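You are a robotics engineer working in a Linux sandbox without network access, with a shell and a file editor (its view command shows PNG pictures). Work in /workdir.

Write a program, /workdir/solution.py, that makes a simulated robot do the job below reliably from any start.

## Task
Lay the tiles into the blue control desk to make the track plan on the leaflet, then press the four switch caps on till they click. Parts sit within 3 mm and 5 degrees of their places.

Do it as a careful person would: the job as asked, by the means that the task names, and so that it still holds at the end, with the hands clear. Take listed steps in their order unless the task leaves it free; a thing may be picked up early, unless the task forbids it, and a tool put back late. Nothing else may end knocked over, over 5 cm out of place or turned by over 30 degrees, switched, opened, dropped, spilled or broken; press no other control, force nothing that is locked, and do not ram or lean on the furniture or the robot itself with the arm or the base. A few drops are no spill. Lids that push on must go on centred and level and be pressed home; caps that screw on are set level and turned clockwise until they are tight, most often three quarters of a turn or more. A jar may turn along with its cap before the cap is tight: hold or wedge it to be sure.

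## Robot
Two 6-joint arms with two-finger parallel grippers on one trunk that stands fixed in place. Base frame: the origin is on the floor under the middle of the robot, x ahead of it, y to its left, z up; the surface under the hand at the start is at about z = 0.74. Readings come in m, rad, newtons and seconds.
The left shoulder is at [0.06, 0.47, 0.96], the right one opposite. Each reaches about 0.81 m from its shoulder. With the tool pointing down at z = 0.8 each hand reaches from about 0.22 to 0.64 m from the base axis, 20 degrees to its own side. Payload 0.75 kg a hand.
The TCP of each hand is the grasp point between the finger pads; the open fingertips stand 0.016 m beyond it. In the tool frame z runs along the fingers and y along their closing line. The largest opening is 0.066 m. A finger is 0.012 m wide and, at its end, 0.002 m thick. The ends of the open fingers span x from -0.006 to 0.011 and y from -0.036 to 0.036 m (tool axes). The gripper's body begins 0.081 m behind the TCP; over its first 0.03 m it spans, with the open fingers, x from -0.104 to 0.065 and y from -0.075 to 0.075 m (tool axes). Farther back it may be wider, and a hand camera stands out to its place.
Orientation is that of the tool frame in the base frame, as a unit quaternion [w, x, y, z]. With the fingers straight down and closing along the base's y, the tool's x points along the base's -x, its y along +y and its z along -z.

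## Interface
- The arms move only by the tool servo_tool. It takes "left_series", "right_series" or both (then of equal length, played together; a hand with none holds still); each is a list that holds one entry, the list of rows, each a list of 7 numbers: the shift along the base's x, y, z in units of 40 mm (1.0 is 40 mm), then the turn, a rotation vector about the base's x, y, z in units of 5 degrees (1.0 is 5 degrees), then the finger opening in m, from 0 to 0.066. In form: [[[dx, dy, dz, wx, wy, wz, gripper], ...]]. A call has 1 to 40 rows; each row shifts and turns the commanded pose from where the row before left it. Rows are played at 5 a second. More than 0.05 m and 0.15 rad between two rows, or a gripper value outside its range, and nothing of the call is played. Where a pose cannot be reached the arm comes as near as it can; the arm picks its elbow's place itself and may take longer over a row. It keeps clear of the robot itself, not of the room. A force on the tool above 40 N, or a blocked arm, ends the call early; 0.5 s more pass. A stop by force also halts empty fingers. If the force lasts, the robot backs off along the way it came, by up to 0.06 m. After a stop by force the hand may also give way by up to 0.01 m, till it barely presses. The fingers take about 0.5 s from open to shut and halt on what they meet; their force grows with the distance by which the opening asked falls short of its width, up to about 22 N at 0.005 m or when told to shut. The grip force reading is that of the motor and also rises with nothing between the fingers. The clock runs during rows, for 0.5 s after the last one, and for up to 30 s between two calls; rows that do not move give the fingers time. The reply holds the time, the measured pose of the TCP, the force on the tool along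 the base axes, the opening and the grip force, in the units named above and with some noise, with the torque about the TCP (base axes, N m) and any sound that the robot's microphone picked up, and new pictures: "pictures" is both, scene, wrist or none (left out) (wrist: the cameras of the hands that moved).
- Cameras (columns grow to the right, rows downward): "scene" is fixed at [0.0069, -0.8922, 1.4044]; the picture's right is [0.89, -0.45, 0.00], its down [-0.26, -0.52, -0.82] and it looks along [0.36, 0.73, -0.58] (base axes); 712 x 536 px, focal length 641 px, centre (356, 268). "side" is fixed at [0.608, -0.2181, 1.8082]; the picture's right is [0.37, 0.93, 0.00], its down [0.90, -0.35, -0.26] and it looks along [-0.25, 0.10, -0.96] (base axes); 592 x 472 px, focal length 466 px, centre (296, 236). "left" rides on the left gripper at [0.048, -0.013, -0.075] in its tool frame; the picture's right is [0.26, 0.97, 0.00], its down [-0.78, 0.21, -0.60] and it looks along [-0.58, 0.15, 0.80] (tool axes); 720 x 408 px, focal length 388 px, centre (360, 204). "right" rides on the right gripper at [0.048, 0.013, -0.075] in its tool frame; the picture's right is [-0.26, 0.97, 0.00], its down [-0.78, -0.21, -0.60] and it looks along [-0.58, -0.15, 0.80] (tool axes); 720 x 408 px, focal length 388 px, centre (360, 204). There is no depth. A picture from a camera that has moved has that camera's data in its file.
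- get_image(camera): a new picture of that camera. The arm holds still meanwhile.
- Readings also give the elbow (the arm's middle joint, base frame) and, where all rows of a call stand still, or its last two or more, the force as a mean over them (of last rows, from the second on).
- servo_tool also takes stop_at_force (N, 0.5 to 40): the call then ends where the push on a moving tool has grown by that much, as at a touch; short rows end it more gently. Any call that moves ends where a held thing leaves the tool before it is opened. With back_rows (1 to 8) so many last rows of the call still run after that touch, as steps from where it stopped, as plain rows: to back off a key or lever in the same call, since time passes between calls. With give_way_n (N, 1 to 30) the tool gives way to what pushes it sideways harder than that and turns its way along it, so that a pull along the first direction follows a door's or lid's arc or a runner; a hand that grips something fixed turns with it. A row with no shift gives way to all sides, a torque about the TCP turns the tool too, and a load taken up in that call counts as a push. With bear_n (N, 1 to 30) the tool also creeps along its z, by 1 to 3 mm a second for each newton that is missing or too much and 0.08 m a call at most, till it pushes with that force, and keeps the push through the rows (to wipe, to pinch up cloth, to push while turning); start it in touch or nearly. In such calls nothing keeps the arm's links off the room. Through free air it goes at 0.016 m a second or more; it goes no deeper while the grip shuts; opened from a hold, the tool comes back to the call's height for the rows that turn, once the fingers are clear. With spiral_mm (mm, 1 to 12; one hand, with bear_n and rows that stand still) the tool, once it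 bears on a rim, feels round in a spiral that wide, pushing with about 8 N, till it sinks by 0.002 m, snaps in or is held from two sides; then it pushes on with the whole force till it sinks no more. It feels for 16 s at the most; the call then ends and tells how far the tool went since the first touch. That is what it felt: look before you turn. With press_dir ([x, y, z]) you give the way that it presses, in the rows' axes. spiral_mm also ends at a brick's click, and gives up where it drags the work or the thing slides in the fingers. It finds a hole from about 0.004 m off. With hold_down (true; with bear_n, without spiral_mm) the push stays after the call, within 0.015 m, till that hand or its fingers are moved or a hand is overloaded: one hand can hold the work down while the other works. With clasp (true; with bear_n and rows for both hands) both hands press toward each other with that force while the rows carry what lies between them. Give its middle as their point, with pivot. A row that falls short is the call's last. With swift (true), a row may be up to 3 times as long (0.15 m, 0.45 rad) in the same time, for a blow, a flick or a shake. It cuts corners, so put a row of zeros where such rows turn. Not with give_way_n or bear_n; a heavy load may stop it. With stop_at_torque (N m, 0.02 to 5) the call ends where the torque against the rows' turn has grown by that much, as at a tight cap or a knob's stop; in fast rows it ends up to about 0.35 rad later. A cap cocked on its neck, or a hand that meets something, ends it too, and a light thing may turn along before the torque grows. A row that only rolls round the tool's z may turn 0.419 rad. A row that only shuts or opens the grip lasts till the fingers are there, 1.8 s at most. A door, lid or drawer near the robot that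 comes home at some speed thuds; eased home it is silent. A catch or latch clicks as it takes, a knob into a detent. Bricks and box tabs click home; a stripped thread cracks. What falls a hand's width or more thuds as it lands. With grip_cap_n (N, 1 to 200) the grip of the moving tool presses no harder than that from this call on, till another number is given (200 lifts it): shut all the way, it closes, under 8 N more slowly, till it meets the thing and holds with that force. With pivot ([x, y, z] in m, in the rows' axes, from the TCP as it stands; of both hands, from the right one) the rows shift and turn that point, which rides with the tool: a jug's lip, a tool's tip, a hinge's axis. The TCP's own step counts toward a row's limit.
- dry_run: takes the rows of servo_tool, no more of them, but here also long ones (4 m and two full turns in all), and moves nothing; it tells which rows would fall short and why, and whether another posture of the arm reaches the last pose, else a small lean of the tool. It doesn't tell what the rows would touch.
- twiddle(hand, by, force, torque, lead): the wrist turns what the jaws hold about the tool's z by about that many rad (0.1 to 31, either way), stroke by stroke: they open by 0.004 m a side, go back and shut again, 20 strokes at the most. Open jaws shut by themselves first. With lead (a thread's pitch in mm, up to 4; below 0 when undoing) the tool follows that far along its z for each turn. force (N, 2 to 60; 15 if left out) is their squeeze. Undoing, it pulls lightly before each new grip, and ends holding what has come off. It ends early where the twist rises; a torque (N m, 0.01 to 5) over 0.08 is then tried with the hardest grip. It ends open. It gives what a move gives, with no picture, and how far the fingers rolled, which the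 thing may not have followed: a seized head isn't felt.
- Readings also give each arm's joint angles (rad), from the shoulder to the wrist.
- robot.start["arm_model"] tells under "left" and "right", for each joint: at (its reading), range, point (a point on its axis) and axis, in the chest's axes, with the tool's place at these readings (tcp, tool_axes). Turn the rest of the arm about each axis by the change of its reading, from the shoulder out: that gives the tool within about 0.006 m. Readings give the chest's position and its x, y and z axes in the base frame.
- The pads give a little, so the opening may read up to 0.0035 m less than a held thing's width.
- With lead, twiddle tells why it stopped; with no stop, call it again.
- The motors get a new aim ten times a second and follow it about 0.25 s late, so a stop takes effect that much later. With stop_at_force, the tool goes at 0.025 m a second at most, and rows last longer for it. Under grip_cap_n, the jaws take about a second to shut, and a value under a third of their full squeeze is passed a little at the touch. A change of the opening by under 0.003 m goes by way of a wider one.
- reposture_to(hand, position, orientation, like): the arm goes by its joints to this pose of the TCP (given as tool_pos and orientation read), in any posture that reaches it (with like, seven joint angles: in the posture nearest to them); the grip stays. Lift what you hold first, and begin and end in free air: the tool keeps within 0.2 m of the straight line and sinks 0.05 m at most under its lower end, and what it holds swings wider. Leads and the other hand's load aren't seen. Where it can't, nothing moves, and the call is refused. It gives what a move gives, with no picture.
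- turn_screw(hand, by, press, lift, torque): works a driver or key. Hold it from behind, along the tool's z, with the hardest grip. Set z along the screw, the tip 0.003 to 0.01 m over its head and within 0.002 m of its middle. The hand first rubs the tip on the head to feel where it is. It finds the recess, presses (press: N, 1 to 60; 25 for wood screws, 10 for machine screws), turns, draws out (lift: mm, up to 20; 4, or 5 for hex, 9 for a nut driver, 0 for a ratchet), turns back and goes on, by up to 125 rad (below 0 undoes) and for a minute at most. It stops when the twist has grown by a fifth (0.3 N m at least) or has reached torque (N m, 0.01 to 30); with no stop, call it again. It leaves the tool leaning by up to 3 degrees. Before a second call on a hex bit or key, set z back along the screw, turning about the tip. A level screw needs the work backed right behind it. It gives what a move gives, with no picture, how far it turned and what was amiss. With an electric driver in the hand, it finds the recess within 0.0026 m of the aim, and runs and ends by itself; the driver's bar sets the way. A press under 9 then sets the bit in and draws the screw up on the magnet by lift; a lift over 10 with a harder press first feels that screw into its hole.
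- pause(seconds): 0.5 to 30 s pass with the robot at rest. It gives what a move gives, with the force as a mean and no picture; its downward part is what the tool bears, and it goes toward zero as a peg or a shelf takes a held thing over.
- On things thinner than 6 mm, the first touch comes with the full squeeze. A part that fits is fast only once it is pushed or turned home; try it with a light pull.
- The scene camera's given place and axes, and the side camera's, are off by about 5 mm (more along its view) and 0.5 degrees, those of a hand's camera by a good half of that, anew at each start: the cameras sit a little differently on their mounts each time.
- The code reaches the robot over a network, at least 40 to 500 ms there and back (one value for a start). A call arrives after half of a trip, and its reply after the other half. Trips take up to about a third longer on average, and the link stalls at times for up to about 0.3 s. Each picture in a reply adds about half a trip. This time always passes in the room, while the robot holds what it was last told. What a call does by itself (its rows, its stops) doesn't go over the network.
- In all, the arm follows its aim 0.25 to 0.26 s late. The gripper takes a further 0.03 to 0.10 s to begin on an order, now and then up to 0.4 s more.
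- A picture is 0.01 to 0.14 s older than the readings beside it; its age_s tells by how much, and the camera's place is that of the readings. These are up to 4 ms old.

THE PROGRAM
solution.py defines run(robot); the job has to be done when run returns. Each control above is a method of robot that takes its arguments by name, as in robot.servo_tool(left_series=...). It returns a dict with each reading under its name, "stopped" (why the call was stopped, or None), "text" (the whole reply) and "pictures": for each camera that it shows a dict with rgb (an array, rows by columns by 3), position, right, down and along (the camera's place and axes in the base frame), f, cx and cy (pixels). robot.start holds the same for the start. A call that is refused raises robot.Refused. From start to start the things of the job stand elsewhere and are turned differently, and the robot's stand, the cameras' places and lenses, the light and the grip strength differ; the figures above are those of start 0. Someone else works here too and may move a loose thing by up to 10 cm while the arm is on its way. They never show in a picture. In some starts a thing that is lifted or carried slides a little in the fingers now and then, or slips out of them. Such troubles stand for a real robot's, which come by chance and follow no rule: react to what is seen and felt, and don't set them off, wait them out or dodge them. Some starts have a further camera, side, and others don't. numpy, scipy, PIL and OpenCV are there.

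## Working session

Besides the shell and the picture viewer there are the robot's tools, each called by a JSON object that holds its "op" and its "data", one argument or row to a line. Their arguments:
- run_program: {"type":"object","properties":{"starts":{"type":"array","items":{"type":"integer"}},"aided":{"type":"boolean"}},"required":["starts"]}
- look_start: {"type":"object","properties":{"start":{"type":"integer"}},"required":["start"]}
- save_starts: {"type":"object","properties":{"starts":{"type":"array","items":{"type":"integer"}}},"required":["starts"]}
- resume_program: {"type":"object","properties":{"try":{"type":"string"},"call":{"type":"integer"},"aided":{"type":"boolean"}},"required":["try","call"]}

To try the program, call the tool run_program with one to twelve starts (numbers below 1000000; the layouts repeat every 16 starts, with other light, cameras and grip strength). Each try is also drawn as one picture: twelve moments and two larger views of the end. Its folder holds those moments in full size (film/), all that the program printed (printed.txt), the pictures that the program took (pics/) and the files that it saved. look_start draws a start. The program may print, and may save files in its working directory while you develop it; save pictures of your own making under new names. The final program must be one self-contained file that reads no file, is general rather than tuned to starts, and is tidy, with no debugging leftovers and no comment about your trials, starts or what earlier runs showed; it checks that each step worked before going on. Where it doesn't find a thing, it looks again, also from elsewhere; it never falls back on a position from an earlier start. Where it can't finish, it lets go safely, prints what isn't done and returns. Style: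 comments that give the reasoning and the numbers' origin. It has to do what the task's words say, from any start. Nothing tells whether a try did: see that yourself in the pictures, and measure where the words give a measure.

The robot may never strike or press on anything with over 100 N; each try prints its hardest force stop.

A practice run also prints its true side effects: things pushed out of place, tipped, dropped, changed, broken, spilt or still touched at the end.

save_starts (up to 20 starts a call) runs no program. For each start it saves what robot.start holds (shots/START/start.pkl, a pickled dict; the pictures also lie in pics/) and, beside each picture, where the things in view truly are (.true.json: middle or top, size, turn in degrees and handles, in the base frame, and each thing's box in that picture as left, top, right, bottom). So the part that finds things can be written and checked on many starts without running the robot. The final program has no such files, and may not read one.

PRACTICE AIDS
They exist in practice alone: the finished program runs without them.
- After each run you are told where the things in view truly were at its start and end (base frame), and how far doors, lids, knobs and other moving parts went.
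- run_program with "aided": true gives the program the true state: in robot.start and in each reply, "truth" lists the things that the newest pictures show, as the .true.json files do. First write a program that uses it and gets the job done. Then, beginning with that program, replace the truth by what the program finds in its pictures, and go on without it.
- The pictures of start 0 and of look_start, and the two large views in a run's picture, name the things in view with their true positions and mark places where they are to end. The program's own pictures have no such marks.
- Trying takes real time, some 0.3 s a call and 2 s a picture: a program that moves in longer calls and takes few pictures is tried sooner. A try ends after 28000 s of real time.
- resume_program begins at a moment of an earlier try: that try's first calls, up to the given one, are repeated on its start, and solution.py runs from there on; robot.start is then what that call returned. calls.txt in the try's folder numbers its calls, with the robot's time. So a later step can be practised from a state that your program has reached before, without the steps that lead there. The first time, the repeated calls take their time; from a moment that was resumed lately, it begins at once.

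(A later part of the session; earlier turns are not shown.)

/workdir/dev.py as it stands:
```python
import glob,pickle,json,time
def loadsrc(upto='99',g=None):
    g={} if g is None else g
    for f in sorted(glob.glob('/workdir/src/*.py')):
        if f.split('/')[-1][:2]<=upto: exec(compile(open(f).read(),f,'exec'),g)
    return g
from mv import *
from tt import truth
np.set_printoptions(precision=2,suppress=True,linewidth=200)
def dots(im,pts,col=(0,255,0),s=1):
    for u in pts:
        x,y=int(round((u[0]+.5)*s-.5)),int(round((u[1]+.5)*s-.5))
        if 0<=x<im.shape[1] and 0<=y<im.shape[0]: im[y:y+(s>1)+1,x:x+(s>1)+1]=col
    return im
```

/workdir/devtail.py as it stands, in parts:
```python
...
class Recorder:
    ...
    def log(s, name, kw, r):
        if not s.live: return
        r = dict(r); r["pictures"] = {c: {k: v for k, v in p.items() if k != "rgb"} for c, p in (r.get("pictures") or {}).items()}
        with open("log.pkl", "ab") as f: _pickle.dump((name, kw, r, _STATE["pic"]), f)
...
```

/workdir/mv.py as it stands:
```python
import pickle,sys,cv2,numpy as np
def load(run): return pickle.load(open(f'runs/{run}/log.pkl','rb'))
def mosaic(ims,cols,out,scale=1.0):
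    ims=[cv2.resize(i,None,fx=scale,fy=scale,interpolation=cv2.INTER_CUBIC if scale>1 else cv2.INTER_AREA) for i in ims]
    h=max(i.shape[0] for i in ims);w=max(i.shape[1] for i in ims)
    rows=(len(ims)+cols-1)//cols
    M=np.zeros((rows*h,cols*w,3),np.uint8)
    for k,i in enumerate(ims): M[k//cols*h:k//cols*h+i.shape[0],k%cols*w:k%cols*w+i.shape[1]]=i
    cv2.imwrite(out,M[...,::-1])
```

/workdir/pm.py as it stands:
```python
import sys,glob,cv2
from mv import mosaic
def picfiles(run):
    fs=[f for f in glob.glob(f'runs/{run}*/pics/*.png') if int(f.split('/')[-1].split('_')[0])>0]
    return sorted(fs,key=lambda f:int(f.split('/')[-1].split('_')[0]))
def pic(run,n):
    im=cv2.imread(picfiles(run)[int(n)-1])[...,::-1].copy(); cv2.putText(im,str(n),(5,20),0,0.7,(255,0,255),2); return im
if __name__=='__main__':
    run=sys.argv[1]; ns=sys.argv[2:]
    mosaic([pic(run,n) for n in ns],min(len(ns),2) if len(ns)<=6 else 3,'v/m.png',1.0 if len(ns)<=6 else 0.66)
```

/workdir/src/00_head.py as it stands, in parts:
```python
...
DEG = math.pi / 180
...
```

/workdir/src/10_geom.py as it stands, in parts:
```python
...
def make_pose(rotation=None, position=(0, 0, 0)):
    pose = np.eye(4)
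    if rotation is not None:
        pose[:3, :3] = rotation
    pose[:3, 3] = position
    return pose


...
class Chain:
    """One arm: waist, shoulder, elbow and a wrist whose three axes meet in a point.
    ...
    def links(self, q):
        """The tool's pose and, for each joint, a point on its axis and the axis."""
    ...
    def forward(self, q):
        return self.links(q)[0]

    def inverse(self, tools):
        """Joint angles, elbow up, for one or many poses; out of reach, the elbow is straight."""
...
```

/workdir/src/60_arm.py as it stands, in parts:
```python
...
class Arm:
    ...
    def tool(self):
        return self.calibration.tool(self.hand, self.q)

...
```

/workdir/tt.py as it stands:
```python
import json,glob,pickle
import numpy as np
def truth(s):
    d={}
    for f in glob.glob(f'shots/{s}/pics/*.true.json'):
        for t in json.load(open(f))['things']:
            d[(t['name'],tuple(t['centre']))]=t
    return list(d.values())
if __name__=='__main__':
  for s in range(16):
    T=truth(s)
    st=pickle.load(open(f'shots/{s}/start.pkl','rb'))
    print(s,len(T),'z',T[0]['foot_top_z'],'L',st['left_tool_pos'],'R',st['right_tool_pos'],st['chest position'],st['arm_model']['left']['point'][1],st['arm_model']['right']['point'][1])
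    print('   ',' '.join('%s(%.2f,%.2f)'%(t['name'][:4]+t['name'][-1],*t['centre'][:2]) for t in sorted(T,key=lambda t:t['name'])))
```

```bash
cd /workdir && for s in 4 6; do echo start $s; grep "PROBE\|SPIRAL\|BEAR\|!!\|measure\|width" runs/010_start$s/dbg.txt | sed 's/black cap \[0[^]]*\]//; s/green cap \[0[^]]*\]//' | cut -d' ' -f2,4- | cut -c1-330; done; grep '!!' runs/010_start1/dbg.txt; ls -la runs/010_start1; python3 - <<'E'
from pm import *
ims=[pic('010_start2',n)[60:220,270:430] for n in (23,24,28,29,38,39,36,41)]+[pic('010_start1',n)[60:220,270:430] for n in (17,18,20,27,28,29,30,31)]
mosaic(ims,4,'v/m.png',2.2)
E
```

```text
start 4
p18   measure black cap 0.86 1.00  [ 1.1  0.4 -1. ] [ 0.3  0.3 -0. ]
p18   width 18.9 [-1.3  1.1  0.8] [-0.3  0.   0.3]
p19   measure black cap 0.90 0.66  [-0.6 -0.4  0.1] [ 1.1 -0.3  0.1]
p20   measure black cap 0.76 0.66  [ 0.7 -0.3 -1.6] [-1.1  0.3 -0. ]
p20 PROBE right 0 [-0.3 -1. ] [ 0.5 -0.3 15.1] [-1.  -0.8 10.1] [-1.4 -1.5  7.2]
p20 PROBE right 0 [1.7 0.3] [ 1.8  0.1 13.1] [0.5 0.3 9.1] [1.5 1.2 8.1]
p20 PROBE right 0 [ 0.7 -1.7] [-1.6 -2.7 10.1] [ 0.4 -2.1 10.5] [ 0.7 -2.3  7.6]
p20 PROBE right 0 [ 0.3 -1.1] [ 0.9 -1.1 14.7] [-0.4 -1.9  8.6] [-0.2 -0.5  7.4]
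p20 PROBE right 0 [ 1.  -0.1] [ 1.4  0.8 14.9] [ 1.8  0.8 11.2] [2.  1.2 8.5]
p20 PROBE right 0 [0.7 0.4] [-0.2  0.4 13.7] [ 2.   1.2 11.8] [1.5 0.5 8.4]
p20 PROBE right 0 [-1.3  1. ] [-0.2  1.1 14.4] [-1.8 -0.6  8. ] [-1.5 -0.1  7.7]
p20 PROBE right 0 [0. 0.] [-1.1 -1.  12.3] [ 0.6  1.  11.5] [1.  1.3 7.6]
p20 BEAR 4 [1.3 1.9 7.5] [4.7, 6.0, 8.2]
p20 BEAR 8 [1.8 3.  7.4] [1.3, 1.1, 10.9]
p20 BEAR 12 [2.6 4.7 7.2] [-1.5, -1.2, 13.5]
p20 BEAR 16 [2.8 9.6 3.9] [0.9, 1.7, 16.1]
p20 BEAR 20 [ -4.7  15.1 -13.9] [-1.8, 2.0, 13.9]
p21   measure black cap 0.48 0.67  [-6.2  1.4  6.9] [ -4.7 -16.5   1.1]
p22   measure black cap 0.33 1.00 None [0.026, 0.186, 0.643] [-1.2 -3.8 -0.5] [-11.6   3.5  -1.8]
p23   measure black cap 0.91 1.00  [ 0.4  0.5 -2.3] [-0.3 -0.7 -0. ]
p23   width 18.9 [ 2.   1.  -0.9] [ 0.  -0.5  0.1]
p24   measure black cap 0.83 0.67  [-1.4 -1.  -0.8] [ 0.4 -0.8  0.1]
p25   measure black cap 0.81 0.69  [-0.2 -0.  -2.5] [-0.7 -1.1  0.1]
p25 PROBE right 1 [-1.5 -1.4] [-1.8 -2.4 13.8] [-0.9  0.1 11.6] [-1.   0.2  9.1]
p25 PROBE right 1 [-1.   0.3] [ 0.3  2.1 16.4] [ 0.   0.5 10.6] [0.4 0.9 8.8]
p25 PROBE right 1 [-0.9  0.8] [-1.5  0.7 13.5] [-0.3  2.7 11.7] [-0.1  2.8  9.6]
p25 PROBE right 1 [-0.9  1.3] [-1.3  1.7 14.3] [ 0.1  1.8 11.2] [0.8 2.1 9.4]
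p25 PROBE right 1 [-0.5 -1.2] [-0.8 -1.9 12.8] [-0.1 -1.  10.8] [ 0.8 -0.1  9.4]
p25 PROBE right 1 [-1.4  0.5] [-2.1 -0.1 12.8] [-2.4 -0.3  9.3] [-0.5  0.5  7.5]
p25 PROBE right 1 [-0.5 -1.8] [-1.5 -2.3 12.3] [ 0.8 -0.2 12. ] [ 1.3 -0.1 10.2]
p25 PROBE right 1 [0. 0.] [ 0.5  0.4 14.5] [ 1.5  1.9 12.9] [1.1 1.2 9.5]
p25 PROBE right 1 [0. 0.] [ 0.1  0.3 13.9] [-0.4  0.  10.1] [-0.6  0.4  7. ]
p25   !! None ['heard: snap']
p26   measure black cap 0.23 0.59  [ 2.1 -1.  14.6] [ 6.2 -0.6 -0.3]
p27   measure black cap 0.70 1.00  [-1.1 -0.5 -0.9] [-1.7 -0.   4.1]
p28   measure black cap 0.99 1.00  [-0.7 -0.6 -0.4] [ 0.4 -0.9 -0. ]
p28   width 18.9 [ 0.6 -0.5 -0. ] [ 0.1  0.  -0.2]
p29   measure black cap 0.94 0.71  [-0.2  0.1 -0.2] [ 1.1 -0.3 -0.1]
p30   measure black cap 0.80 0.72  [-0.1 -0.1 -1.3] [-0.4  1.2 -0. ]
p30 PROBE left 2 [-0.9 -0.2] [-0.5 -0.4 14.6] [ 0.1 -0.4 11.5] [ 0.3 -0.6  9.7]
p30 PROBE left 2 [0.6 0.3] [-0.   0.6 12.9] [-0.2  0.7  9.1] [-0.3  0.2  6.7]
p30 PROBE left 2 [ 1.7 -1.6] [ 1.7 -2.7 18.3] [ 2.5 -4.2 13.1] [ 2.2 -3.7  9.4]
p30 PROBE left 2 [ 0.9 -0.3] [0.7 2.  9.2] [ 1.  -2.  14.1] [ 0.  -0.8 10. ]
p30 PROBE left 2 [-1.4  0. ] [-1.3  0.6 13. ] [-0.7 -1.4 13.9] [-1.3 -2.4 12.1]
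p30 PROBE left 2 [-1.8  1.1] [-2.9  1.7  9.8] [-2.4  1.3  9.5] [-1.6  0.3  8.5]
p30 PROBE left 2 [1.2 1.2] [ 0.6  1.4 12.7] [ 0.3  1.2 10.4] [1.3 0.6 9.1]
p30   !! None ['the left tool went since the first touch: [0.0037, 0.0007, -0.0142]']
p30 SPIRAL [10.1 -4.  -4.4] [-0.3, 2.2, 10.1]
p31   measure black cap 0.25 0.74 None [0.026, 0.186, 0.643] [2.3 2.4 3.2] [6.3 6.4 1.4]
p32   measure black cap 0.38 1.00 None [0.026, 0.186, 0.643] [  1.3  -2.8 -21.1] [-8.8  3.5  5.3]
p33   measure green cap 0.89 1.00  [-0.9  0.8 -1.1] [ 0.2 -0.5 -0. ]
p33   width 18.9 [-1.9  0.1 -0.5] [-0.3 -0.1 -0.1]
p34   measure green cap 0.98 0.72  [-1.8  0.3  0.7] [-0.5  0.4 -0.2]
p35   measure green cap 0.81 0.82  [ 0.1  0.1 -1.1] [-0.5 -1.1  0.3]
p35 PROBE left 3 [ 0.9 -1.2] [ 1.5 -1.6 14.7] [ 1.4 -0.9  9.6] [ 2.2 -3.  10.1]
p35 PROBE left 3 [-0.4  0.7] [-0.5  0.7 13.9] [ 1.3 -1.5 14.6] [ 1.4 -2.6 13.6]
p35 PROBE left 3 [ 1.2 -1.5] [ 1.7 -2.6 15.8] [ 2.1 -1.7 11.1] [ 2.1 -2.6  7.7]
p35 PROBE left 3 [1.7 1.6] [0.7 3.7 9.8] [ 3.  -0.2 15. ] [ 4.  -2.1 16. ]
p35 PROBE left 3 [-1.1 -0.2] [-1.4  0.1 14.4] [ 0.2 -1.9 13.7] [ 0.4 -3.1 11.5]
p35 PROBE left 3 [-1.5 -1.5] [-1.  -1.6 14.7] [-1.9 -0.7  9.9] [-1.7 -2.6 10.4]
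p35 PROBE left 3 [-0.8 -0.3] [-1.4  0.2 13. ] [-0.2 -2.  12.7] [ 0.  -3.2 12.3]
p35 PROBE left 3 [0. 0.] [ 0.6 -0.5 15. ] [ 0.5 -1.8 13.9] [ 0.8 -2.3 12.4]
p35 PROBE left 3 [0. 0.] [-0.2 -0.3 14.3] [ 2.  -2.1 14.4] [ 2.2 -3.2 12.9]
p35 PROBE left 3 [0. 0.] [-0.9  2.9  9.1] [ 0.2 -0.8 14.5] [ 1.3 -3.4 16. ]
p35 PROBE left 3 [0. 0.] [-0.  -0.  14.6] [ 0.9 -1.4 13. ] [ 1.1 -2.4 12.2]
p35 BEAR 4 [ 3.6 -3.  -8.3] [-1.3, 2.7, 3.7]
p35 BEAR 8 [  4.1  -5.7 -11.3] [0.9, 1.0, 10.2]
p35 BEAR 12 [  4.6  -7.3 -12.1] [-3.6, 6.3, 11.9]
p35 BEAR 16 [  5.2  -9.2 -12.3] [-5.7, 10.8, 16.0]
p35 BEAR 20 [  6.3 -11.3 -12.5] [-7.5, 14.3, 20.7]
p36   measure green cap 0.90 0.81  [-0.4 -0.1  0.8] [-1.2 -0.9  0.6]
p37   measure green cap 0.26 1.00 None [0.026, 0.186, 0.643] [2.  3.3 2.3] [-4.3 12.2 -6.3]
start 6
p26   measure black cap 0.84 1.00  [-1.2  0.8  1. ] [ 0.6 -0.3  0. ]
p26   width 19.0 [-0.2 -0.6 -0. ] [0.3 1.5 0.2]
p27   measure black cap 0.79 0.69  [-0.1  0.6 -0.4] [-0.6 -0.5  0.4]
p28   measure black cap 0.75 0.68  [ 0. -0.  0.] [-1.5  0.8  0.6]
p28 PROBE right 0 [ 0.4 -0.7] [-0.3 -1.5 13.5] [ 1.3  0.5 11.9] [ 1.7  0.7 11.1]
p28 PROBE right 0 [0.6 1.1] [ 1.2  1.6 16.2] [ 1.5  2.2 13.3] [ 2.3  2.7 12.2]
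p28 PROBE right 0 [ 0.5 -1.6] [-0.8 -2.  12.8] [ 0.3 -0.8 11.8] [ 1.4 -0.  11.4]
p28 PROBE right 0 [1.5 0.8] [ 1.5  0.4 13.8] [1.  0.1 8.8] [1.3 0.4 7.7]
p28 PROBE right 0 [-1.1 -1.4] [-0.7 -1.2 13. ] [-1.3 -1.8 12.7] [-0.9 -1.4 12.6]
p28 PROBE right 0 [-0.8 -0.6] [-0.4 -0.7 14. ] [ 0.4 -0.1 11.4] [ 0.4 -0.5  7.8]
p28 PROBE right 0 [1.7 0.5] [ 2.   1.  13.9] [ 2.1  1.5 12.2] [ 3.   2.4 11.9]
p28 PROBE right 0 [0. 0.] [-0.2  0.4 14.7] [ 1.  -0.3  9.5] [ 1.2 -0.1  8.1]
p28   !! None ['heard: snap']
p29   measure black cap 0.23 0.82 None [0.026, 0.183, 0.643] [ 1.9  1.9 -6.4] [ 1.2 -8.2  0.9]
p30   measure black cap 0.67 1.00  [-0.7  0.5 -0.8] [-0.8 -0.   1.2]
p31   measure black cap 0.88 1.00  [ 1.3 -1.5 -0.4] [-0.2 -0.5 -0. ]
p32   measure black cap 0.88 1.00  [ 1.  -1.6  0.2] [-0.3 -0.6 -0. ]
p33   measure green cap 0.11 1.00 None [0.026, 0.183, 0.643] [-5.  -3.5  2.7] [-0.3  0.4 -0. ]
c92 p18 204s   !! None ['heard: snap']
c223 p28 416s   !! stopped in row 5 (right hand): it sank and bears again, or is held from two sides; the commanded pose is now the measured one ['the right tool went since the first touch: [-0.0051, -0.0044, -0.0111]', 'stopped in row 5 (right hand): it sank and bears again, or is held from two sides; the commanded pose is now the measured one']
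total 2608
drwxr-xr-x  4 agent agent    4096 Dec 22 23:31 .
drwxr-xr-x 22 agent agent    4096 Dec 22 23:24 ..
-rw-r--r--  1 agent agent    5170 Jan  1  1970 calls.txt
-rw-r--r--  1 agent agent   28229 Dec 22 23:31 dbg.txt
drwxr-xr-x  2 agent agent    4096 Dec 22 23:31 film
-rw-r--r--  1 agent agent 1494310 Jan  1  1970 film.png
-rw-r--r--  1 agent agent 1036788 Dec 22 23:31 log.pkl
drwxr-xr-x  2 agent agent    4096 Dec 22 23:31 pics
-rw-r--r--  1 agent agent       0 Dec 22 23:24 printed.txt
-rw-r--r--  1 agent agent   73373 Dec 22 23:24 solution.py
```

View /workdir/v/m.png

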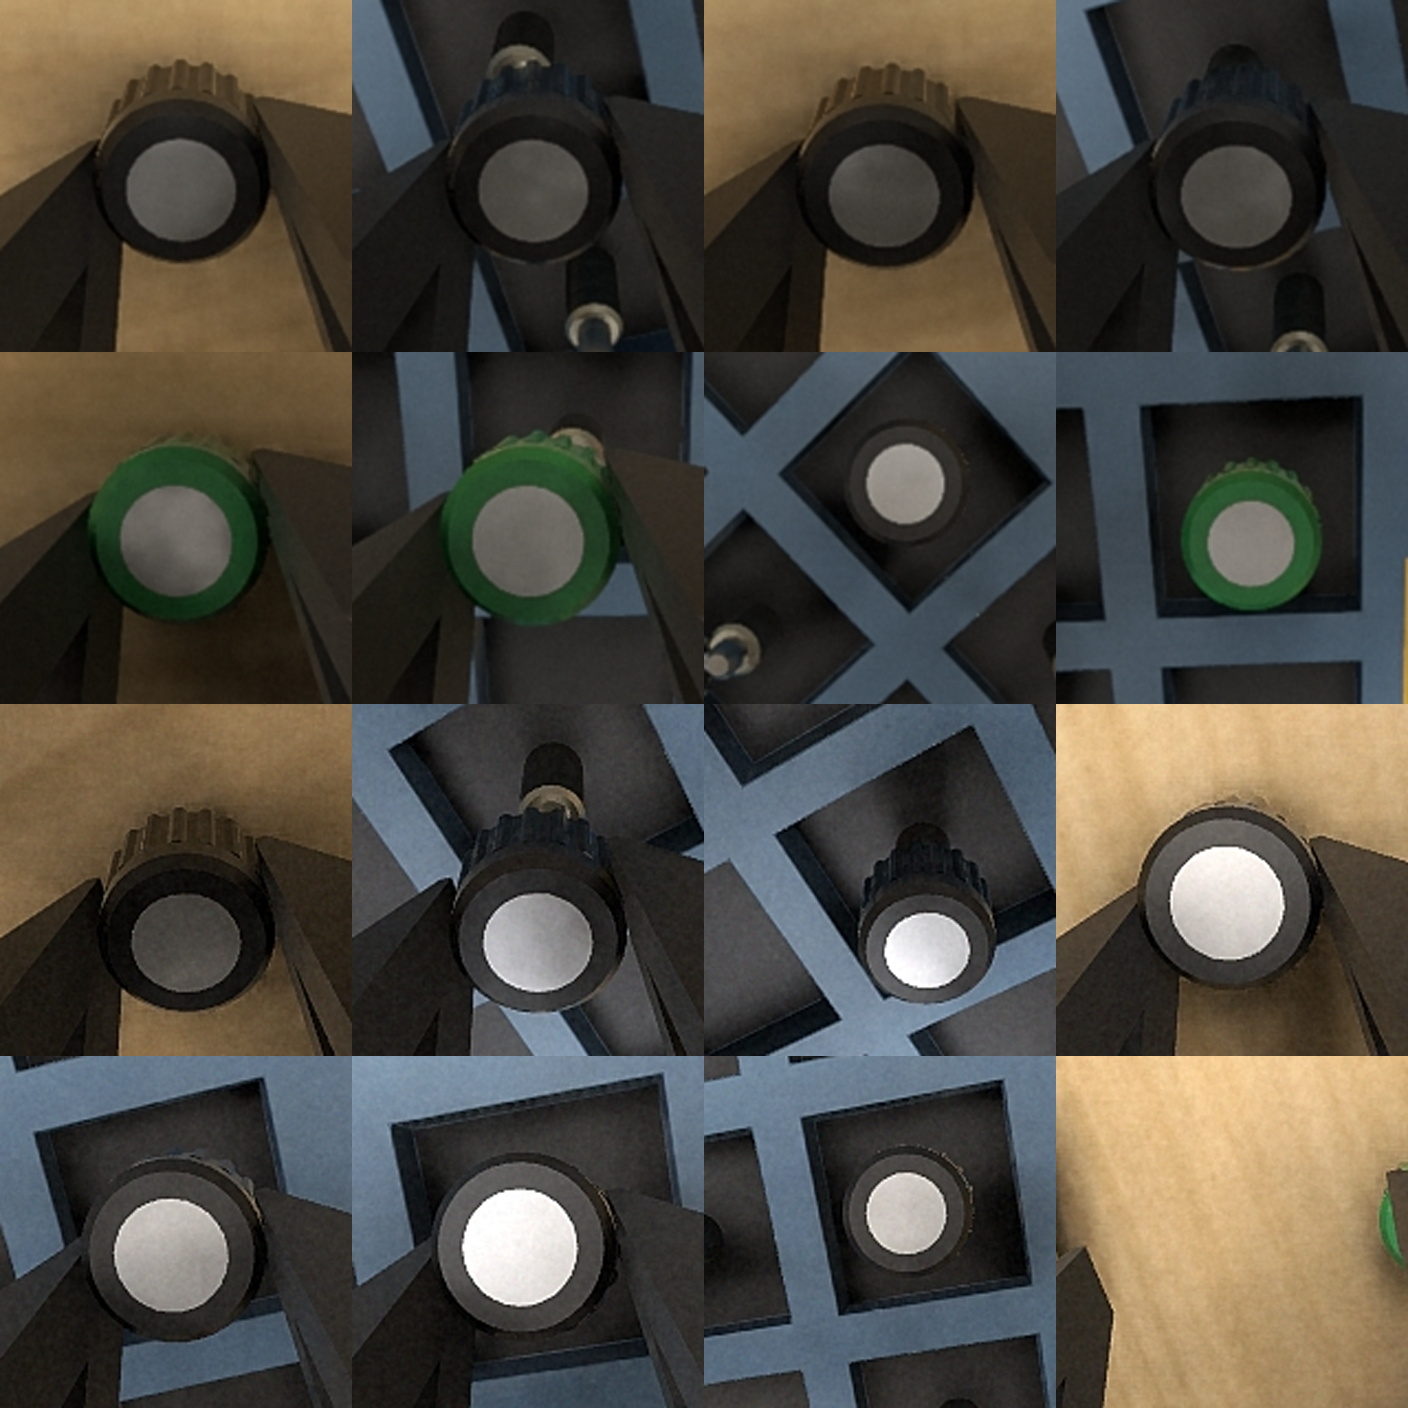

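```bash
cd /workdir
cat plot.py; cat > jl.py <<'E'
from dev import *
g=loadsrc('10'); globals().update(g)
def calls(run):
    f=open(glob.glob(f'runs/{run}/log.pkl')[0],'rb');o=[]
    while True:
        try:o.append(pickle.load(f))
        except EOFError:return o
def series(run,hand):
    C=calls(run); st=C[0][2]; ch=Chain(st,hand)
    def rd(r): return make_pose(Rotation.from_quat(np.roll(r[hand+"_orientation"],-1)).as_matrix(),r[hand+"_tool_pos"])
    aim=rd(st); out=[]
    for i,(n,kw,r,p) in enumerate(C):
        if hand+'_series' not in kw: continue
        rows=np.array(kw[hand+'_series'][0])
        for x in rows:
            aim=make_pose(Rotation.from_rotvec(x[3:6]*5*DEG).as_matrix()@aim[:3,:3],aim[:3,3]+x[:3]*.04)
        q=ch.inverse(rd(r)); tool,pts,axes=ch.links(q)
        F=np.array(r[hand+'_wrist_force']);M=np.array(r[hand+'_wrist_torque'])
        tau=(np.cross(pts[3]-pts,F)*axes).sum(1)+axes@M
        out.append(dict(i=i,t=r['time_s'],aim=ch.inverse(aim),q=q,tau=tau,n=len(rows),turn=abs(rows[:,3:6]).sum()>0,bear='bear_n' in kw,len=np.linalg.norm(rows[:,:3].sum(0))*40,z=tool[2,3]))
    return out
if __name__=='__main__':
    np.set_printoptions(precision=1,suppress=True,linewidth=200,formatter={'float':lambda x:'%5.1f'%x})
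    S=series(sys.argv[1],sys.argv[2]);a,b=map(int,sys.argv[3:5])
    for p,s in zip(S,S[1:]):
        if a<=s['i']<=b: print(s['i'],'T' if s['turn'] else 'B' if s['bear'] else ' ','%2d'%s['n'],'da',np.clip((s['aim']-p['aim'])[[0,1,2,4]]*1000,-99,99),'dq',np.clip((s['q']-p['q'])[[0,1,2,4]]*1000,-99,99),'lag',(s['aim']-s['q'])*1000,'tau',s['tau'][:3],'z %.1f'%(s['z']*1000))
E
python3 jl.py 010_start4 left 252 304;  python3 jl.py 010_start1 right 42 75
```

```text
import numpy as np,cv2
COL=[(200,0,0),(0,150,0),(0,0,220),(200,120,0),(160,0,160),(0,150,150),(0,0,0)]
def panel(series,title='',w=500,h=280,line=True):
    im=np.full((h,w,3),255,np.uint8)
    X=np.concatenate([np.asarray(s[0],float) for s in series]);Y=np.concatenate([np.asarray(s[1],float) for s in series])
    x0,x1,y0,y1=X.min(),X.max()+1e-9,Y.min(),Y.max()+1e-9
    f=lambda x,y:(int(45+(x-x0)/(x1-x0)*(w-55)),int(h-20-(y-y0)/(y1-y0)*(h-40)))
    for t in np.linspace(0,1,5):
        y=y0+t*(y1-y0);x=x0+t*(x1-x0)
        cv2.line(im,f(x0,y),f(x1,y),(225,)*3);cv2.putText(im,'%.3g'%y,(0,f(x0,y)[1]),0,0.38,(0,0,0));cv2.putText(im,'%.3g'%x,(f(x,y0)[0]-18,h-5),0,0.38,(0,0,0))
    for s,c in zip(series,COL):
        P=[f(x,y) for x,y in zip(*s)]
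        for p in P: cv2.circle(im,p,2,c,-1)
        if line: cv2.polylines(im,[np.array(P)],False,c)
    cv2.putText(im,title,(60,13),0,0.5,(0,0,0)); return im
252    2 da [  5.3   7.5   9.6 -15.9] dq [ -0.2   1.4  -0.8 -11.2] lag [ -3.8 -45.1 -79.1   2.1  87.4 -29.8] tau [  0.3  -0.3  -0.9] z 803.8
253    4 da [  0.8  -2.4 -41.6  43.5] dq [  1.1  -0.5 -11.6  33.5] lag [ -4.1 -46.9 -109.1   6.5  97.4 -37.2] tau [ -0.3   1.0   1.3] z 805.8
254    3 da [ -6.7 -25.0  19.7   4.2] dq [ -4.2 -11.9  12.8  -3.4] lag [ -6.6 -60.0 -102.2   4.4 104.9 -34.8] tau [ -0.1   3.1  -0.9] z 808.9
255    2 da [  6.3   8.7   5.3 -12.8] dq [  2.6   0.5   2.9  -3.4] lag [ -2.8 -51.8 -99.8   4.4  95.5 -32.9] tau [ -0.2   1.1  -0.3] z 807.9
256    3 da [ -5.4   7.9  13.8 -22.2] dq [  0.1  -0.1   2.7 -17.5] lag [ -8.4 -43.9 -88.7   3.8  90.8 -33.0] tau [  0.5   0.1  -0.9] z 808.3
257    2 da [  5.4   7.4   9.1 -15.3] dq [  0.0   1.1   3.9 -11.7] lag [ -3.1 -37.6 -83.4   3.5  87.1 -30.9] tau [  0.0  -1.3  -0.3] z 807.2
258    2 da [  0.4   3.4 -27.3  23.6] dq [ -0.8   2.0  -7.3  12.0] lag [ -1.8 -36.2 -103.5   2.1  98.8 -29.9] tau [ -0.2  -1.7   1.1] z 807.5
259    2 da [  0.9  -5.4  -7.3  12.7] dq [  0.4  -1.3  -7.7  12.8] lag [ -1.4 -40.3 -103.1   4.4  98.6 -33.7] tau [  0.7  -0.8   1.1] z 810.2
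260    2 da [  0.3  -4.5  23.3 -18.5] dq [  0.8   0.2   3.8  -9.9] lag [ -1.9 -45.0 -83.5   3.0  90.1 -31.8] tau [ -0.1   0.3  -0.8] z 809.5
261    3 da [ -5.5   4.2  18.5 -23.3] dq [  0.4   1.4  15.0 -20.4] lag [ -7.7 -42.2 -80.1   3.0  87.2 -32.4] tau [ -0.3  -0.3  -0.6] z 804.7
262    2 da [ -0.1   6.7   8.5 -14.9] dq [ -0.7   5.5   2.9 -13.0] lag [ -7.1 -41.0 -74.4   2.6  85.2 -29.4] tau [ -0.3  -2.0  -1.4] z 801.2
263    6 da [  6.6  -6.3 -55.0  61.5] dq [  2.0  -0.3 -37.4  57.1] lag [ -2.5 -47.0 -92.1   2.8  89.6 -31.7] tau [ -0.1  -0.8   1.0] z 810.5
264    2 da [  1.2 -23.8  34.0  -9.8] dq [  1.6  -5.0  30.7 -12.3] lag [ -2.9 -65.8 -88.8   4.4  92.1 -31.8] tau [  0.1   3.8  -0.6] z 803.6
265    2 da [  0.5  12.7 -26.5  13.7] dq [  0.0  -1.2   0.9   0.9] lag [ -2.4 -52.0 -116.2   3.4 104.9 -32.8] tau [ -0.3   1.9   1.4] z 803.9
266    3 da [ -5.4  15.9  -4.5 -12.1] dq [  0.6   2.4 -18.7   3.0] lag [ -8.3 -38.5 -102.0   5.7  89.9 -37.7] tau [ -0.3  -1.4   1.1] z 808.9
267    2 da [ -0.4  -7.6  23.8 -16.1] dq [ -0.6  -2.1   4.8 -16.1] lag [ -8.1 -44.1 -83.0   4.2  90.0 -34.0] tau [ -0.1  -0.7  -0.8] z 809.7
268    2 da [  4.8   8.9 -18.6  10.5] dq [ -0.2   1.6  -0.8   1.5] lag [ -3.2 -36.8 -100.9   4.0  99.0 -32.2] tau [ -0.3  -2.0   0.8] z 808.9
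269    4 da [-10.1 -32.6  25.8   5.0] dq [ -4.2  -1.9  12.8   5.7] lag [ -9.0 -67.4 -87.9   7.6  98.3 -38.0] tau [  0.5   3.5  -0.7] z 805.0
270    2 da [ -0.9  14.4 -22.6   7.9] dq [ -1.5  -2.7  -6.6   8.9] lag [ -8.4 -50.3 -103.8   6.9  97.3 -36.7] tau [  0.1   1.3   1.4] z 808.4
271    3 da [ -0.5   3.4  29.6 -32.6] dq [  0.1   0.7   6.2 -21.9] lag [ -9.0 -47.6 -80.4   3.4  86.5 -31.0] tau [ -0.1   0.3  -0.8] z 807.4
272    2 da [  5.3   7.4   9.0 -15.2] dq [  0.2   3.9   2.6 -12.7] lag [ -3.8 -44.1 -74.0   3.6  84.1 -31.2] tau [ -0.2  -2.1  -1.1] z 805.1
273    3 da [  0.8  -0.4 -36.4  36.4] dq [  0.9  -0.2 -12.9  24.2] lag [ -4.0 -44.3 -97.5   5.2  96.3 -35.0] tau [ -0.4  -1.0   1.1] z 808.0
274    3 da [ -7.9 -10.2  -5.9  14.6] dq [ -3.2   1.3  -3.1  11.8] lag [ -8.6 -55.8 -100.3   7.2  99.1 -37.2] tau [  0.3   2.0   0.7] z 807.3
275    2 da [  5.3   7.5  -0.8  -5.7] dq [  0.9  -1.2  -1.4  -0.9] lag [ -4.3 -47.1 -99.7   2.9  94.3 -32.8] tau [ -0.3   0.2   0.5] z 808.6
276    2 da [ -6.3  -6.4  31.0 -25.3] dq [ -1.0   0.2  17.0 -19.3] lag [ -9.5 -53.7 -85.7   4.2  88.3 -35.9] tau [ -0.1   1.3  -0.8] z 803.8
277    2 da [  5.2   7.6   9.9 -16.4] dq [ -0.6  -1.3   4.9 -14.9] lag [ -3.7 -44.8 -80.6   3.3  86.8 -30.2] tau [ -0.6  -0.3  -0.4] z 804.1
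278    4 da [  0.8  -2.2 -40.1  41.8] dq [ -0.0   0.1 -16.8  29.5] lag [ -2.9 -47.1 -103.9   6.1  99.1 -36.6] tau [  0.1  -0.1   1.1] z 807.8
279    2 da [  3.2 -17.9  15.3   3.1] dq [  4.4  -0.1   2.0   3.4] lag [ -4.1 -65.0 -90.6   2.4  98.8 -30.6] tau [ -0.2   3.8  -0.5] z 806.8
280    2 da [ -6.8  14.5 -16.1   0.5] dq [ -2.2  -1.3   1.9  -0.9] lag [ -8.7 -49.2 -108.6   5.1 100.2 -36.4] tau [  0.2   1.1   1.2] z 807.0
281    3 da [ -0.1   2.3  25.1 -27.0] dq [ -0.2  -0.3   6.9 -22.1] lag [ -8.5 -46.7 -90.4   3.8  95.3 -30.8] tau [  0.1   0.4  -0.9] z 806.4
282    2 da [  5.2   7.5   9.1 -15.4] dq [ -0.3   1.3   0.9  -8.3] lag [ -3.0 -40.5 -82.2   1.3  88.2 -29.7] tau [ -0.6  -1.7  -0.3] z 805.9
283    3 da [  0.7   1.1 -32.8  31.4] dq [  1.3   3.4 -14.9  23.8] lag [ -3.7 -42.9 -100.2   6.0  95.8 -35.1] tau [  0.0  -0.5   1.3] z 807.3
284    3 da [  2.2 -14.1  -9.6  23.7] dq [ -0.1  -1.3   1.2  15.5] lag [ -1.4 -55.7 -111.0   5.7 104.0 -35.3] tau [  0.1   2.5   1.3] z 806.5
285    2 da [  1.8  10.0  -3.0  -6.7] dq [  2.6   0.7  -8.5   1.5] lag [ -2.2 -46.4 -105.5   3.8  95.8 -32.0] tau [  0.4   0.4   0.8] z 809.0
286    2 da [ -6.1  -8.6  32.0 -24.1] dq [ -2.1  -1.6  10.2 -19.1] lag [ -6.2 -53.4 -83.6   2.5  90.9 -32.0] tau [  0.5   0.5  -1.2] z 807.7
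287    2 da [ -0.3   6.7  10.5 -16.9] dq [  0.0   0.1   7.1 -13.5] lag [ -6.5 -46.9 -80.3   2.2  87.4 -32.6] tau [  0.1   0.2  -0.8] z 806.1
288    4 da [  6.5  -9.1 -29.5  39.1] dq [  0.7   0.8  -2.9  29.9] lag [ -0.7 -56.8 -106.9   3.8  96.6 -31.8] tau [ -0.6   2.1   1.5] z 804.4
289    2 da [  0.7  14.2  -9.5  -4.5] dq [  0.3  -0.9  -9.0  -1.3] lag [ -0.4 -41.7 -107.4   2.7  93.4 -29.3] tau [  0.1   0.6   1.5] z 808.3
290    2 da [ -5.1  -6.3  29.6 -23.8] dq [  1.1   0.0   4.5 -19.2] lag [ -6.5 -48.1 -82.3   2.4  88.9 -30.2] tau [  0.2  -0.4  -1.2] z 808.1
291    2 da [  5.2   7.4   9.8 -16.0] dq [  0.5   0.3   8.0 -17.4] lag [ -1.8 -40.9 -80.5   4.6  90.2 -30.7] tau [ -0.3  -1.4  -1.2] z 806.5
292    4 da [ -5.4 -28.5   7.3  19.9] dq [  0.6  -1.2   6.9  15.9] lag [ -7.8 -68.2 -80.2   8.4  94.3 -37.9] tau [  0.3   2.8  -0.8] z 803.5
293    2 da [ -0.9  12.4 -28.1  15.3] dq [ -1.3  -0.3  -1.2  11.0] lag [ -7.3 -55.5 -107.0   4.7  98.7 -34.1] tau [  0.6   2.1   1.3] z 803.2
294    2 da [ -0.7  18.5 -11.6  -6.9] dq [ -0.9  -1.3 -11.9  -0.5] lag [ -7.2 -35.7 -106.7   5.3  92.2 -34.9] tau [  0.2  -0.3   1.5] z 808.4
295    2 da [ -0.3  -7.5  23.9 -16.2] dq [ -0.8   0.8  -2.8 -10.8] lag [ -6.7 -44.0 -80.1   3.3  86.8 -33.1] tau [  0.2  -0.2  -0.5] z 809.7
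296    3 da [  5.8 -21.3   6.9  15.2] dq [ -0.1   1.0  13.0   4.1] lag [ -0.7 -66.2 -86.2   0.5  97.9 -29.1] tau [ -0.2   3.3  -0.7] z 804.0
297    2 da [  0.8  13.6 -26.1  12.4] dq [  1.6  -0.3 -15.7  17.6] lag [ -1.6 -52.3 -96.6   3.5  92.7 -32.4] tau [  0.4   0.9   1.4] z 808.6
298    3 da [ -5.7   0.3  30.5 -31.3] dq [ -0.6  -1.8  14.1 -27.2] lag [ -6.7 -50.2 -80.1   3.0  88.5 -32.2] tau [  0.5   0.6  -0.9] z 806.7
299    2 da [  5.3   7.6   9.8 -16.2] dq [  0.2   0.3   4.8 -12.2] lag [ -1.6 -43.0 -75.1   2.5  84.5 -28.6] tau [ -0.1  -1.3  -0.5] z 805.8
300 B  8 da [  0.0   0.0   0.0   0.0] dq [  2.5  35.2   5.0 -47.7] lag [ -4.1 -78.2 -80.2   9.2 132.2 -37.4] tau [  0.1  -1.9  -0.5] z 785.2
301 B  8 da [  0.0   0.0   0.0   0.0] dq [ -0.3   8.3  -1.2 -19.2] lag [ -3.8 -86.5 -78.9  17.4 151.4 -43.8] tau [  0.6  -5.6  -2.6] z 782.0
302 B  8 da [  0.0   0.0   0.0   0.0] dq [ -0.4   3.6  -1.1 -10.3] lag [ -3.4 -90.1 -77.8  19.6 161.7 -52.8] tau [ -0.1  -6.6  -2.4] z 781.0
303 B  8 da [  0.0   0.0   0.0   0.0] dq [ -1.0   1.1   2.6 -15.1] lag [ -2.4 -91.2 -80.4  20.5 176.8 -50.9] tau [  0.0  -8.9  -3.0] z 780.6
304 B  8 da [  0.0   0.0   0.0   0.0] dq [  0.8   4.5  -4.5  -9.6] lag [ -3.1 -95.7 -75.9  26.5 186.4 -55.8] tau [  0.1 -11.6  -3.9] z 780.3
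42    2 da [  0.0   0.0   0.0   0.0] dq [  2.5   1.1  -2.0   1.8] lag [ -0.9   3.2  13.1   7.2 -58.7  -8.9] tau [  0.3  -1.1   0.3] z 762.0
43    1 da [  0.0   0.0   0.0   0.0] dq [  0.0   0.2   0.0  -0.2] lag [ -0.9   3.0  13.1   7.2 -58.5  -8.9] tau [ -0.4  -1.1   0.1] z 761.9
44 T 17 da [ 99.0  37.0 -99.0  99.0] dq [ 99.0  27.8 -99.0  99.0] lag [ 10.2  12.2 -14.0 -21.6 -10.2  18.2] tau [ -0.1  -1.6   1.1] z 846.7
45 T  3 da [ 11.1  54.1  -0.1 -28.5] dq [  9.7  53.9  -2.2 -29.4] lag [ 11.6  12.4 -11.9 -26.8  -9.3  20.6] tau [ -0.1  -1.5   0.8] z 819.6
46    1 da [  0.0   0.0   0.0   0.0] dq [ -0.4   2.3  -1.1   2.7] lag [ 11.9  10.0 -10.8 -27.8 -12.0  21.4] tau [  0.0  -1.5   1.1] z 818.7
47 T  2 da [ -8.2   3.7  16.0   9.1] dq [ -0.9   1.4  12.7   3.0] lag [  4.7  12.3  -7.5 -17.7  -5.9  14.2] tau [  0.2  -0.9  -0.8] z 814.6
48    3 da [  5.7  25.6 -65.7  40.1] dq [ -0.2  25.2 -58.0  44.1] lag [ 10.6  12.6 -15.1 -22.3  -9.8  19.7] tau [ -0.0  -1.9   1.0] z 817.4
49    2 da [ -5.5  -7.7  25.8 -18.1] dq [ -0.5  -0.1  11.2 -13.5] lag [  5.6   5.0  -0.5 -24.1 -14.5  17.4] tau [  0.1  -0.7  -1.1] z 814.4
50    2 da [ -0.6   6.2  12.2 -18.5] dq [ -0.8   0.8  17.2 -19.5] lag [  5.8  10.5  -5.5 -21.7 -13.4  16.9] tau [  0.2  -0.7  -0.9] z 809.3
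51    2 da [  1.6   5.4   1.2  -6.6] dq [ -0.9   0.3   4.2  -8.8] lag [  8.3  15.6  -8.5 -22.8 -11.2  20.0] tau [ -0.0  -1.6  -1.1] z 808.0
52    5 da [  1.2  -7.8 -45.9  53.6] dq [ -0.3  -0.2 -35.3  47.7] lag [  9.7   8.1 -19.0 -23.1  -5.3  20.6] tau [ -0.1  -1.0   1.0] z 817.8
53    2 da [  4.7  -9.9  24.2 -14.3] dq [  1.7   0.8  11.9  -6.4] lag [ 12.8  -2.6  -6.7 -22.5 -13.2  22.1] tau [ -0.5   1.4  -0.8] z 814.2
54    2 da [  1.0   7.2   1.1  -8.3] dq [  1.2   0.4  -0.9  -3.9] lag [ 12.6   4.3  -4.7 -23.7 -17.7  24.0] tau [ -0.1  -0.1  -0.0] z 814.2
55    3 da [ -5.2   9.4  11.6 -21.1] dq [ -0.7   0.2  11.0 -23.8] lag [  8.1  13.5  -4.1 -25.4 -15.0  19.0] tau [ -0.3  -1.7  -1.1] z 811.0
56    2 da [  1.6   5.7   2.9  -8.5] dq [  1.2   0.3   4.8  -8.6] lag [  8.5  18.8  -6.1 -22.3 -14.9  18.3] tau [ -0.7  -2.7  -1.4] z 809.5
57    4 da [  1.0  -4.9 -40.4  45.3] dq [ -0.6   1.3 -24.6  35.5] lag [ 10.0  12.7 -21.9 -22.7  -5.0  20.9] tau [  0.3  -1.2   1.1] z 815.6
58    3 da [ -7.1 -24.5  26.6  -2.2] dq [ -1.5   0.3   8.6   3.3] lag [  4.4 -12.2  -3.8 -23.6 -10.4  15.7] tau [  0.3   2.2  -0.9] z 813.2
59    2 da [ -3.3   2.4   0.3  -2.7] dq [ -3.6  -1.0   1.6  -0.5] lag [  4.8  -8.8  -5.2 -23.5 -12.6  16.1] tau [  0.2   1.9  -0.7] z 813.3
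60    2 da [  4.0   8.6  11.0 -19.5] dq [  0.5   1.2   9.6 -16.7] lag [  8.3  -1.4  -3.8 -22.2 -15.4  19.3] tau [ -0.3   0.8  -1.0] z 810.0
61    2 da [ -2.5   6.8   8.9 -15.7] dq [ -0.8  -4.9  12.5 -16.3] lag [  6.5  10.3  -7.4 -24.7 -14.9  18.9] tau [ -0.1  -2.0  -2.7] z 809.1
62    4 da [  1.0  -5.4 -39.7  45.1] dq [ -0.2  -0.9 -25.3  34.5] lag [  7.8   5.8 -21.8 -24.1  -4.2  19.2] tau [  0.2  -0.7   1.0] z 816.5
63    2 da [  7.1  -6.2  19.8 -13.5] dq [  3.1   0.7   8.6  -9.3] lag [ 11.9  -1.0 -10.7 -24.2  -8.4  21.9] tau [  0.1   1.0  -0.9] z 813.8
64    2 da [  1.5  17.0 -14.4  -2.6] dq [  1.9   0.3  -0.3  -2.0] lag [ 11.5  15.7 -24.8 -23.8  -9.0  21.4] tau [ -0.5  -1.1   0.6] z 813.7
65    2 da [ -2.8  -4.4  25.0 -20.6] dq [ -0.1   0.7  12.0 -21.0] lag [  8.8  10.5 -11.8 -24.2  -8.6  19.3] tau [ -0.2  -0.6  -0.8] z 810.0
66    2 da [ -0.8   6.7   7.9 -14.6] dq [ -1.1   1.0   4.3 -11.6] lag [  9.1  16.2  -8.2 -25.0 -11.7  20.1] tau [ -0.2  -1.6  -1.0] z 808.3
67    5 da [  1.1  -7.2 -44.3  51.4] dq [ -0.9  -0.5 -37.3  48.1] lag [ 11.0   9.6 -15.1 -24.7  -8.3  21.0] tau [ -0.0  -1.6   1.0] z 818.8
68    2 da [ -1.4 -20.4  40.5 -20.1] dq [  0.7  -0.5  25.1 -12.1] lag [  9.0 -10.3   0.3 -23.6 -16.4  18.9] tau [  0.5   1.9  -0.9] z 812.3
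69    2 da [ -1.3  10.9 -17.5   6.7] dq [ -0.3   0.2  -2.4  -0.3] lag [  8.0   0.3 -14.9 -25.3  -9.5  18.5] tau [  0.1   0.5   1.4] z 812.8
70    2 da [ -0.5  -1.4  23.4 -22.0] dq [  0.1  -0.4  13.4 -18.9] lag [  7.4  -0.7  -4.9 -24.0 -12.6  17.8] tau [ -0.3   0.1  -1.4] z 809.3
71    2 da [  1.4   7.0   9.2 -16.2] dq [ -0.2  -2.6   5.9  -9.6] lag [  9.0   8.8  -1.6 -24.8 -19.2  19.9] tau [  0.5  -3.0  -2.7] z 809.0
72    4 da [  1.0  -5.6 -39.8  45.5] dq [  0.7  -1.3 -20.9  32.8] lag [  9.3   4.5 -20.6 -22.6  -6.5  18.6] tau [ -0.3  -0.0   1.1] z 815.4
73    2 da [  2.6  13.7  -0.7 -13.0] dq [ -0.2   0.4  -3.7  -9.3] lag [ 12.1  17.8 -17.5 -23.9 -10.2  22.1] tau [  0.4  -1.3  -0.2] z 816.1
74    2 da [ -2.9 -13.6  22.8  -9.2] dq [  0.3  -0.7  14.4  -7.4] lag [  8.9   5.0  -9.2 -23.4 -12.1  18.9] tau [ -0.5   0.7  -0.6] z 812.6
75    3 da [ -0.5  24.8 -21.9  -2.9] dq [  0.1  14.1 -11.1  -3.0] lag [  8.3  15.7 -20.0 -23.5 -12.0  18.4] tau [ -0.4  -2.1   1.0] z 808.3
```

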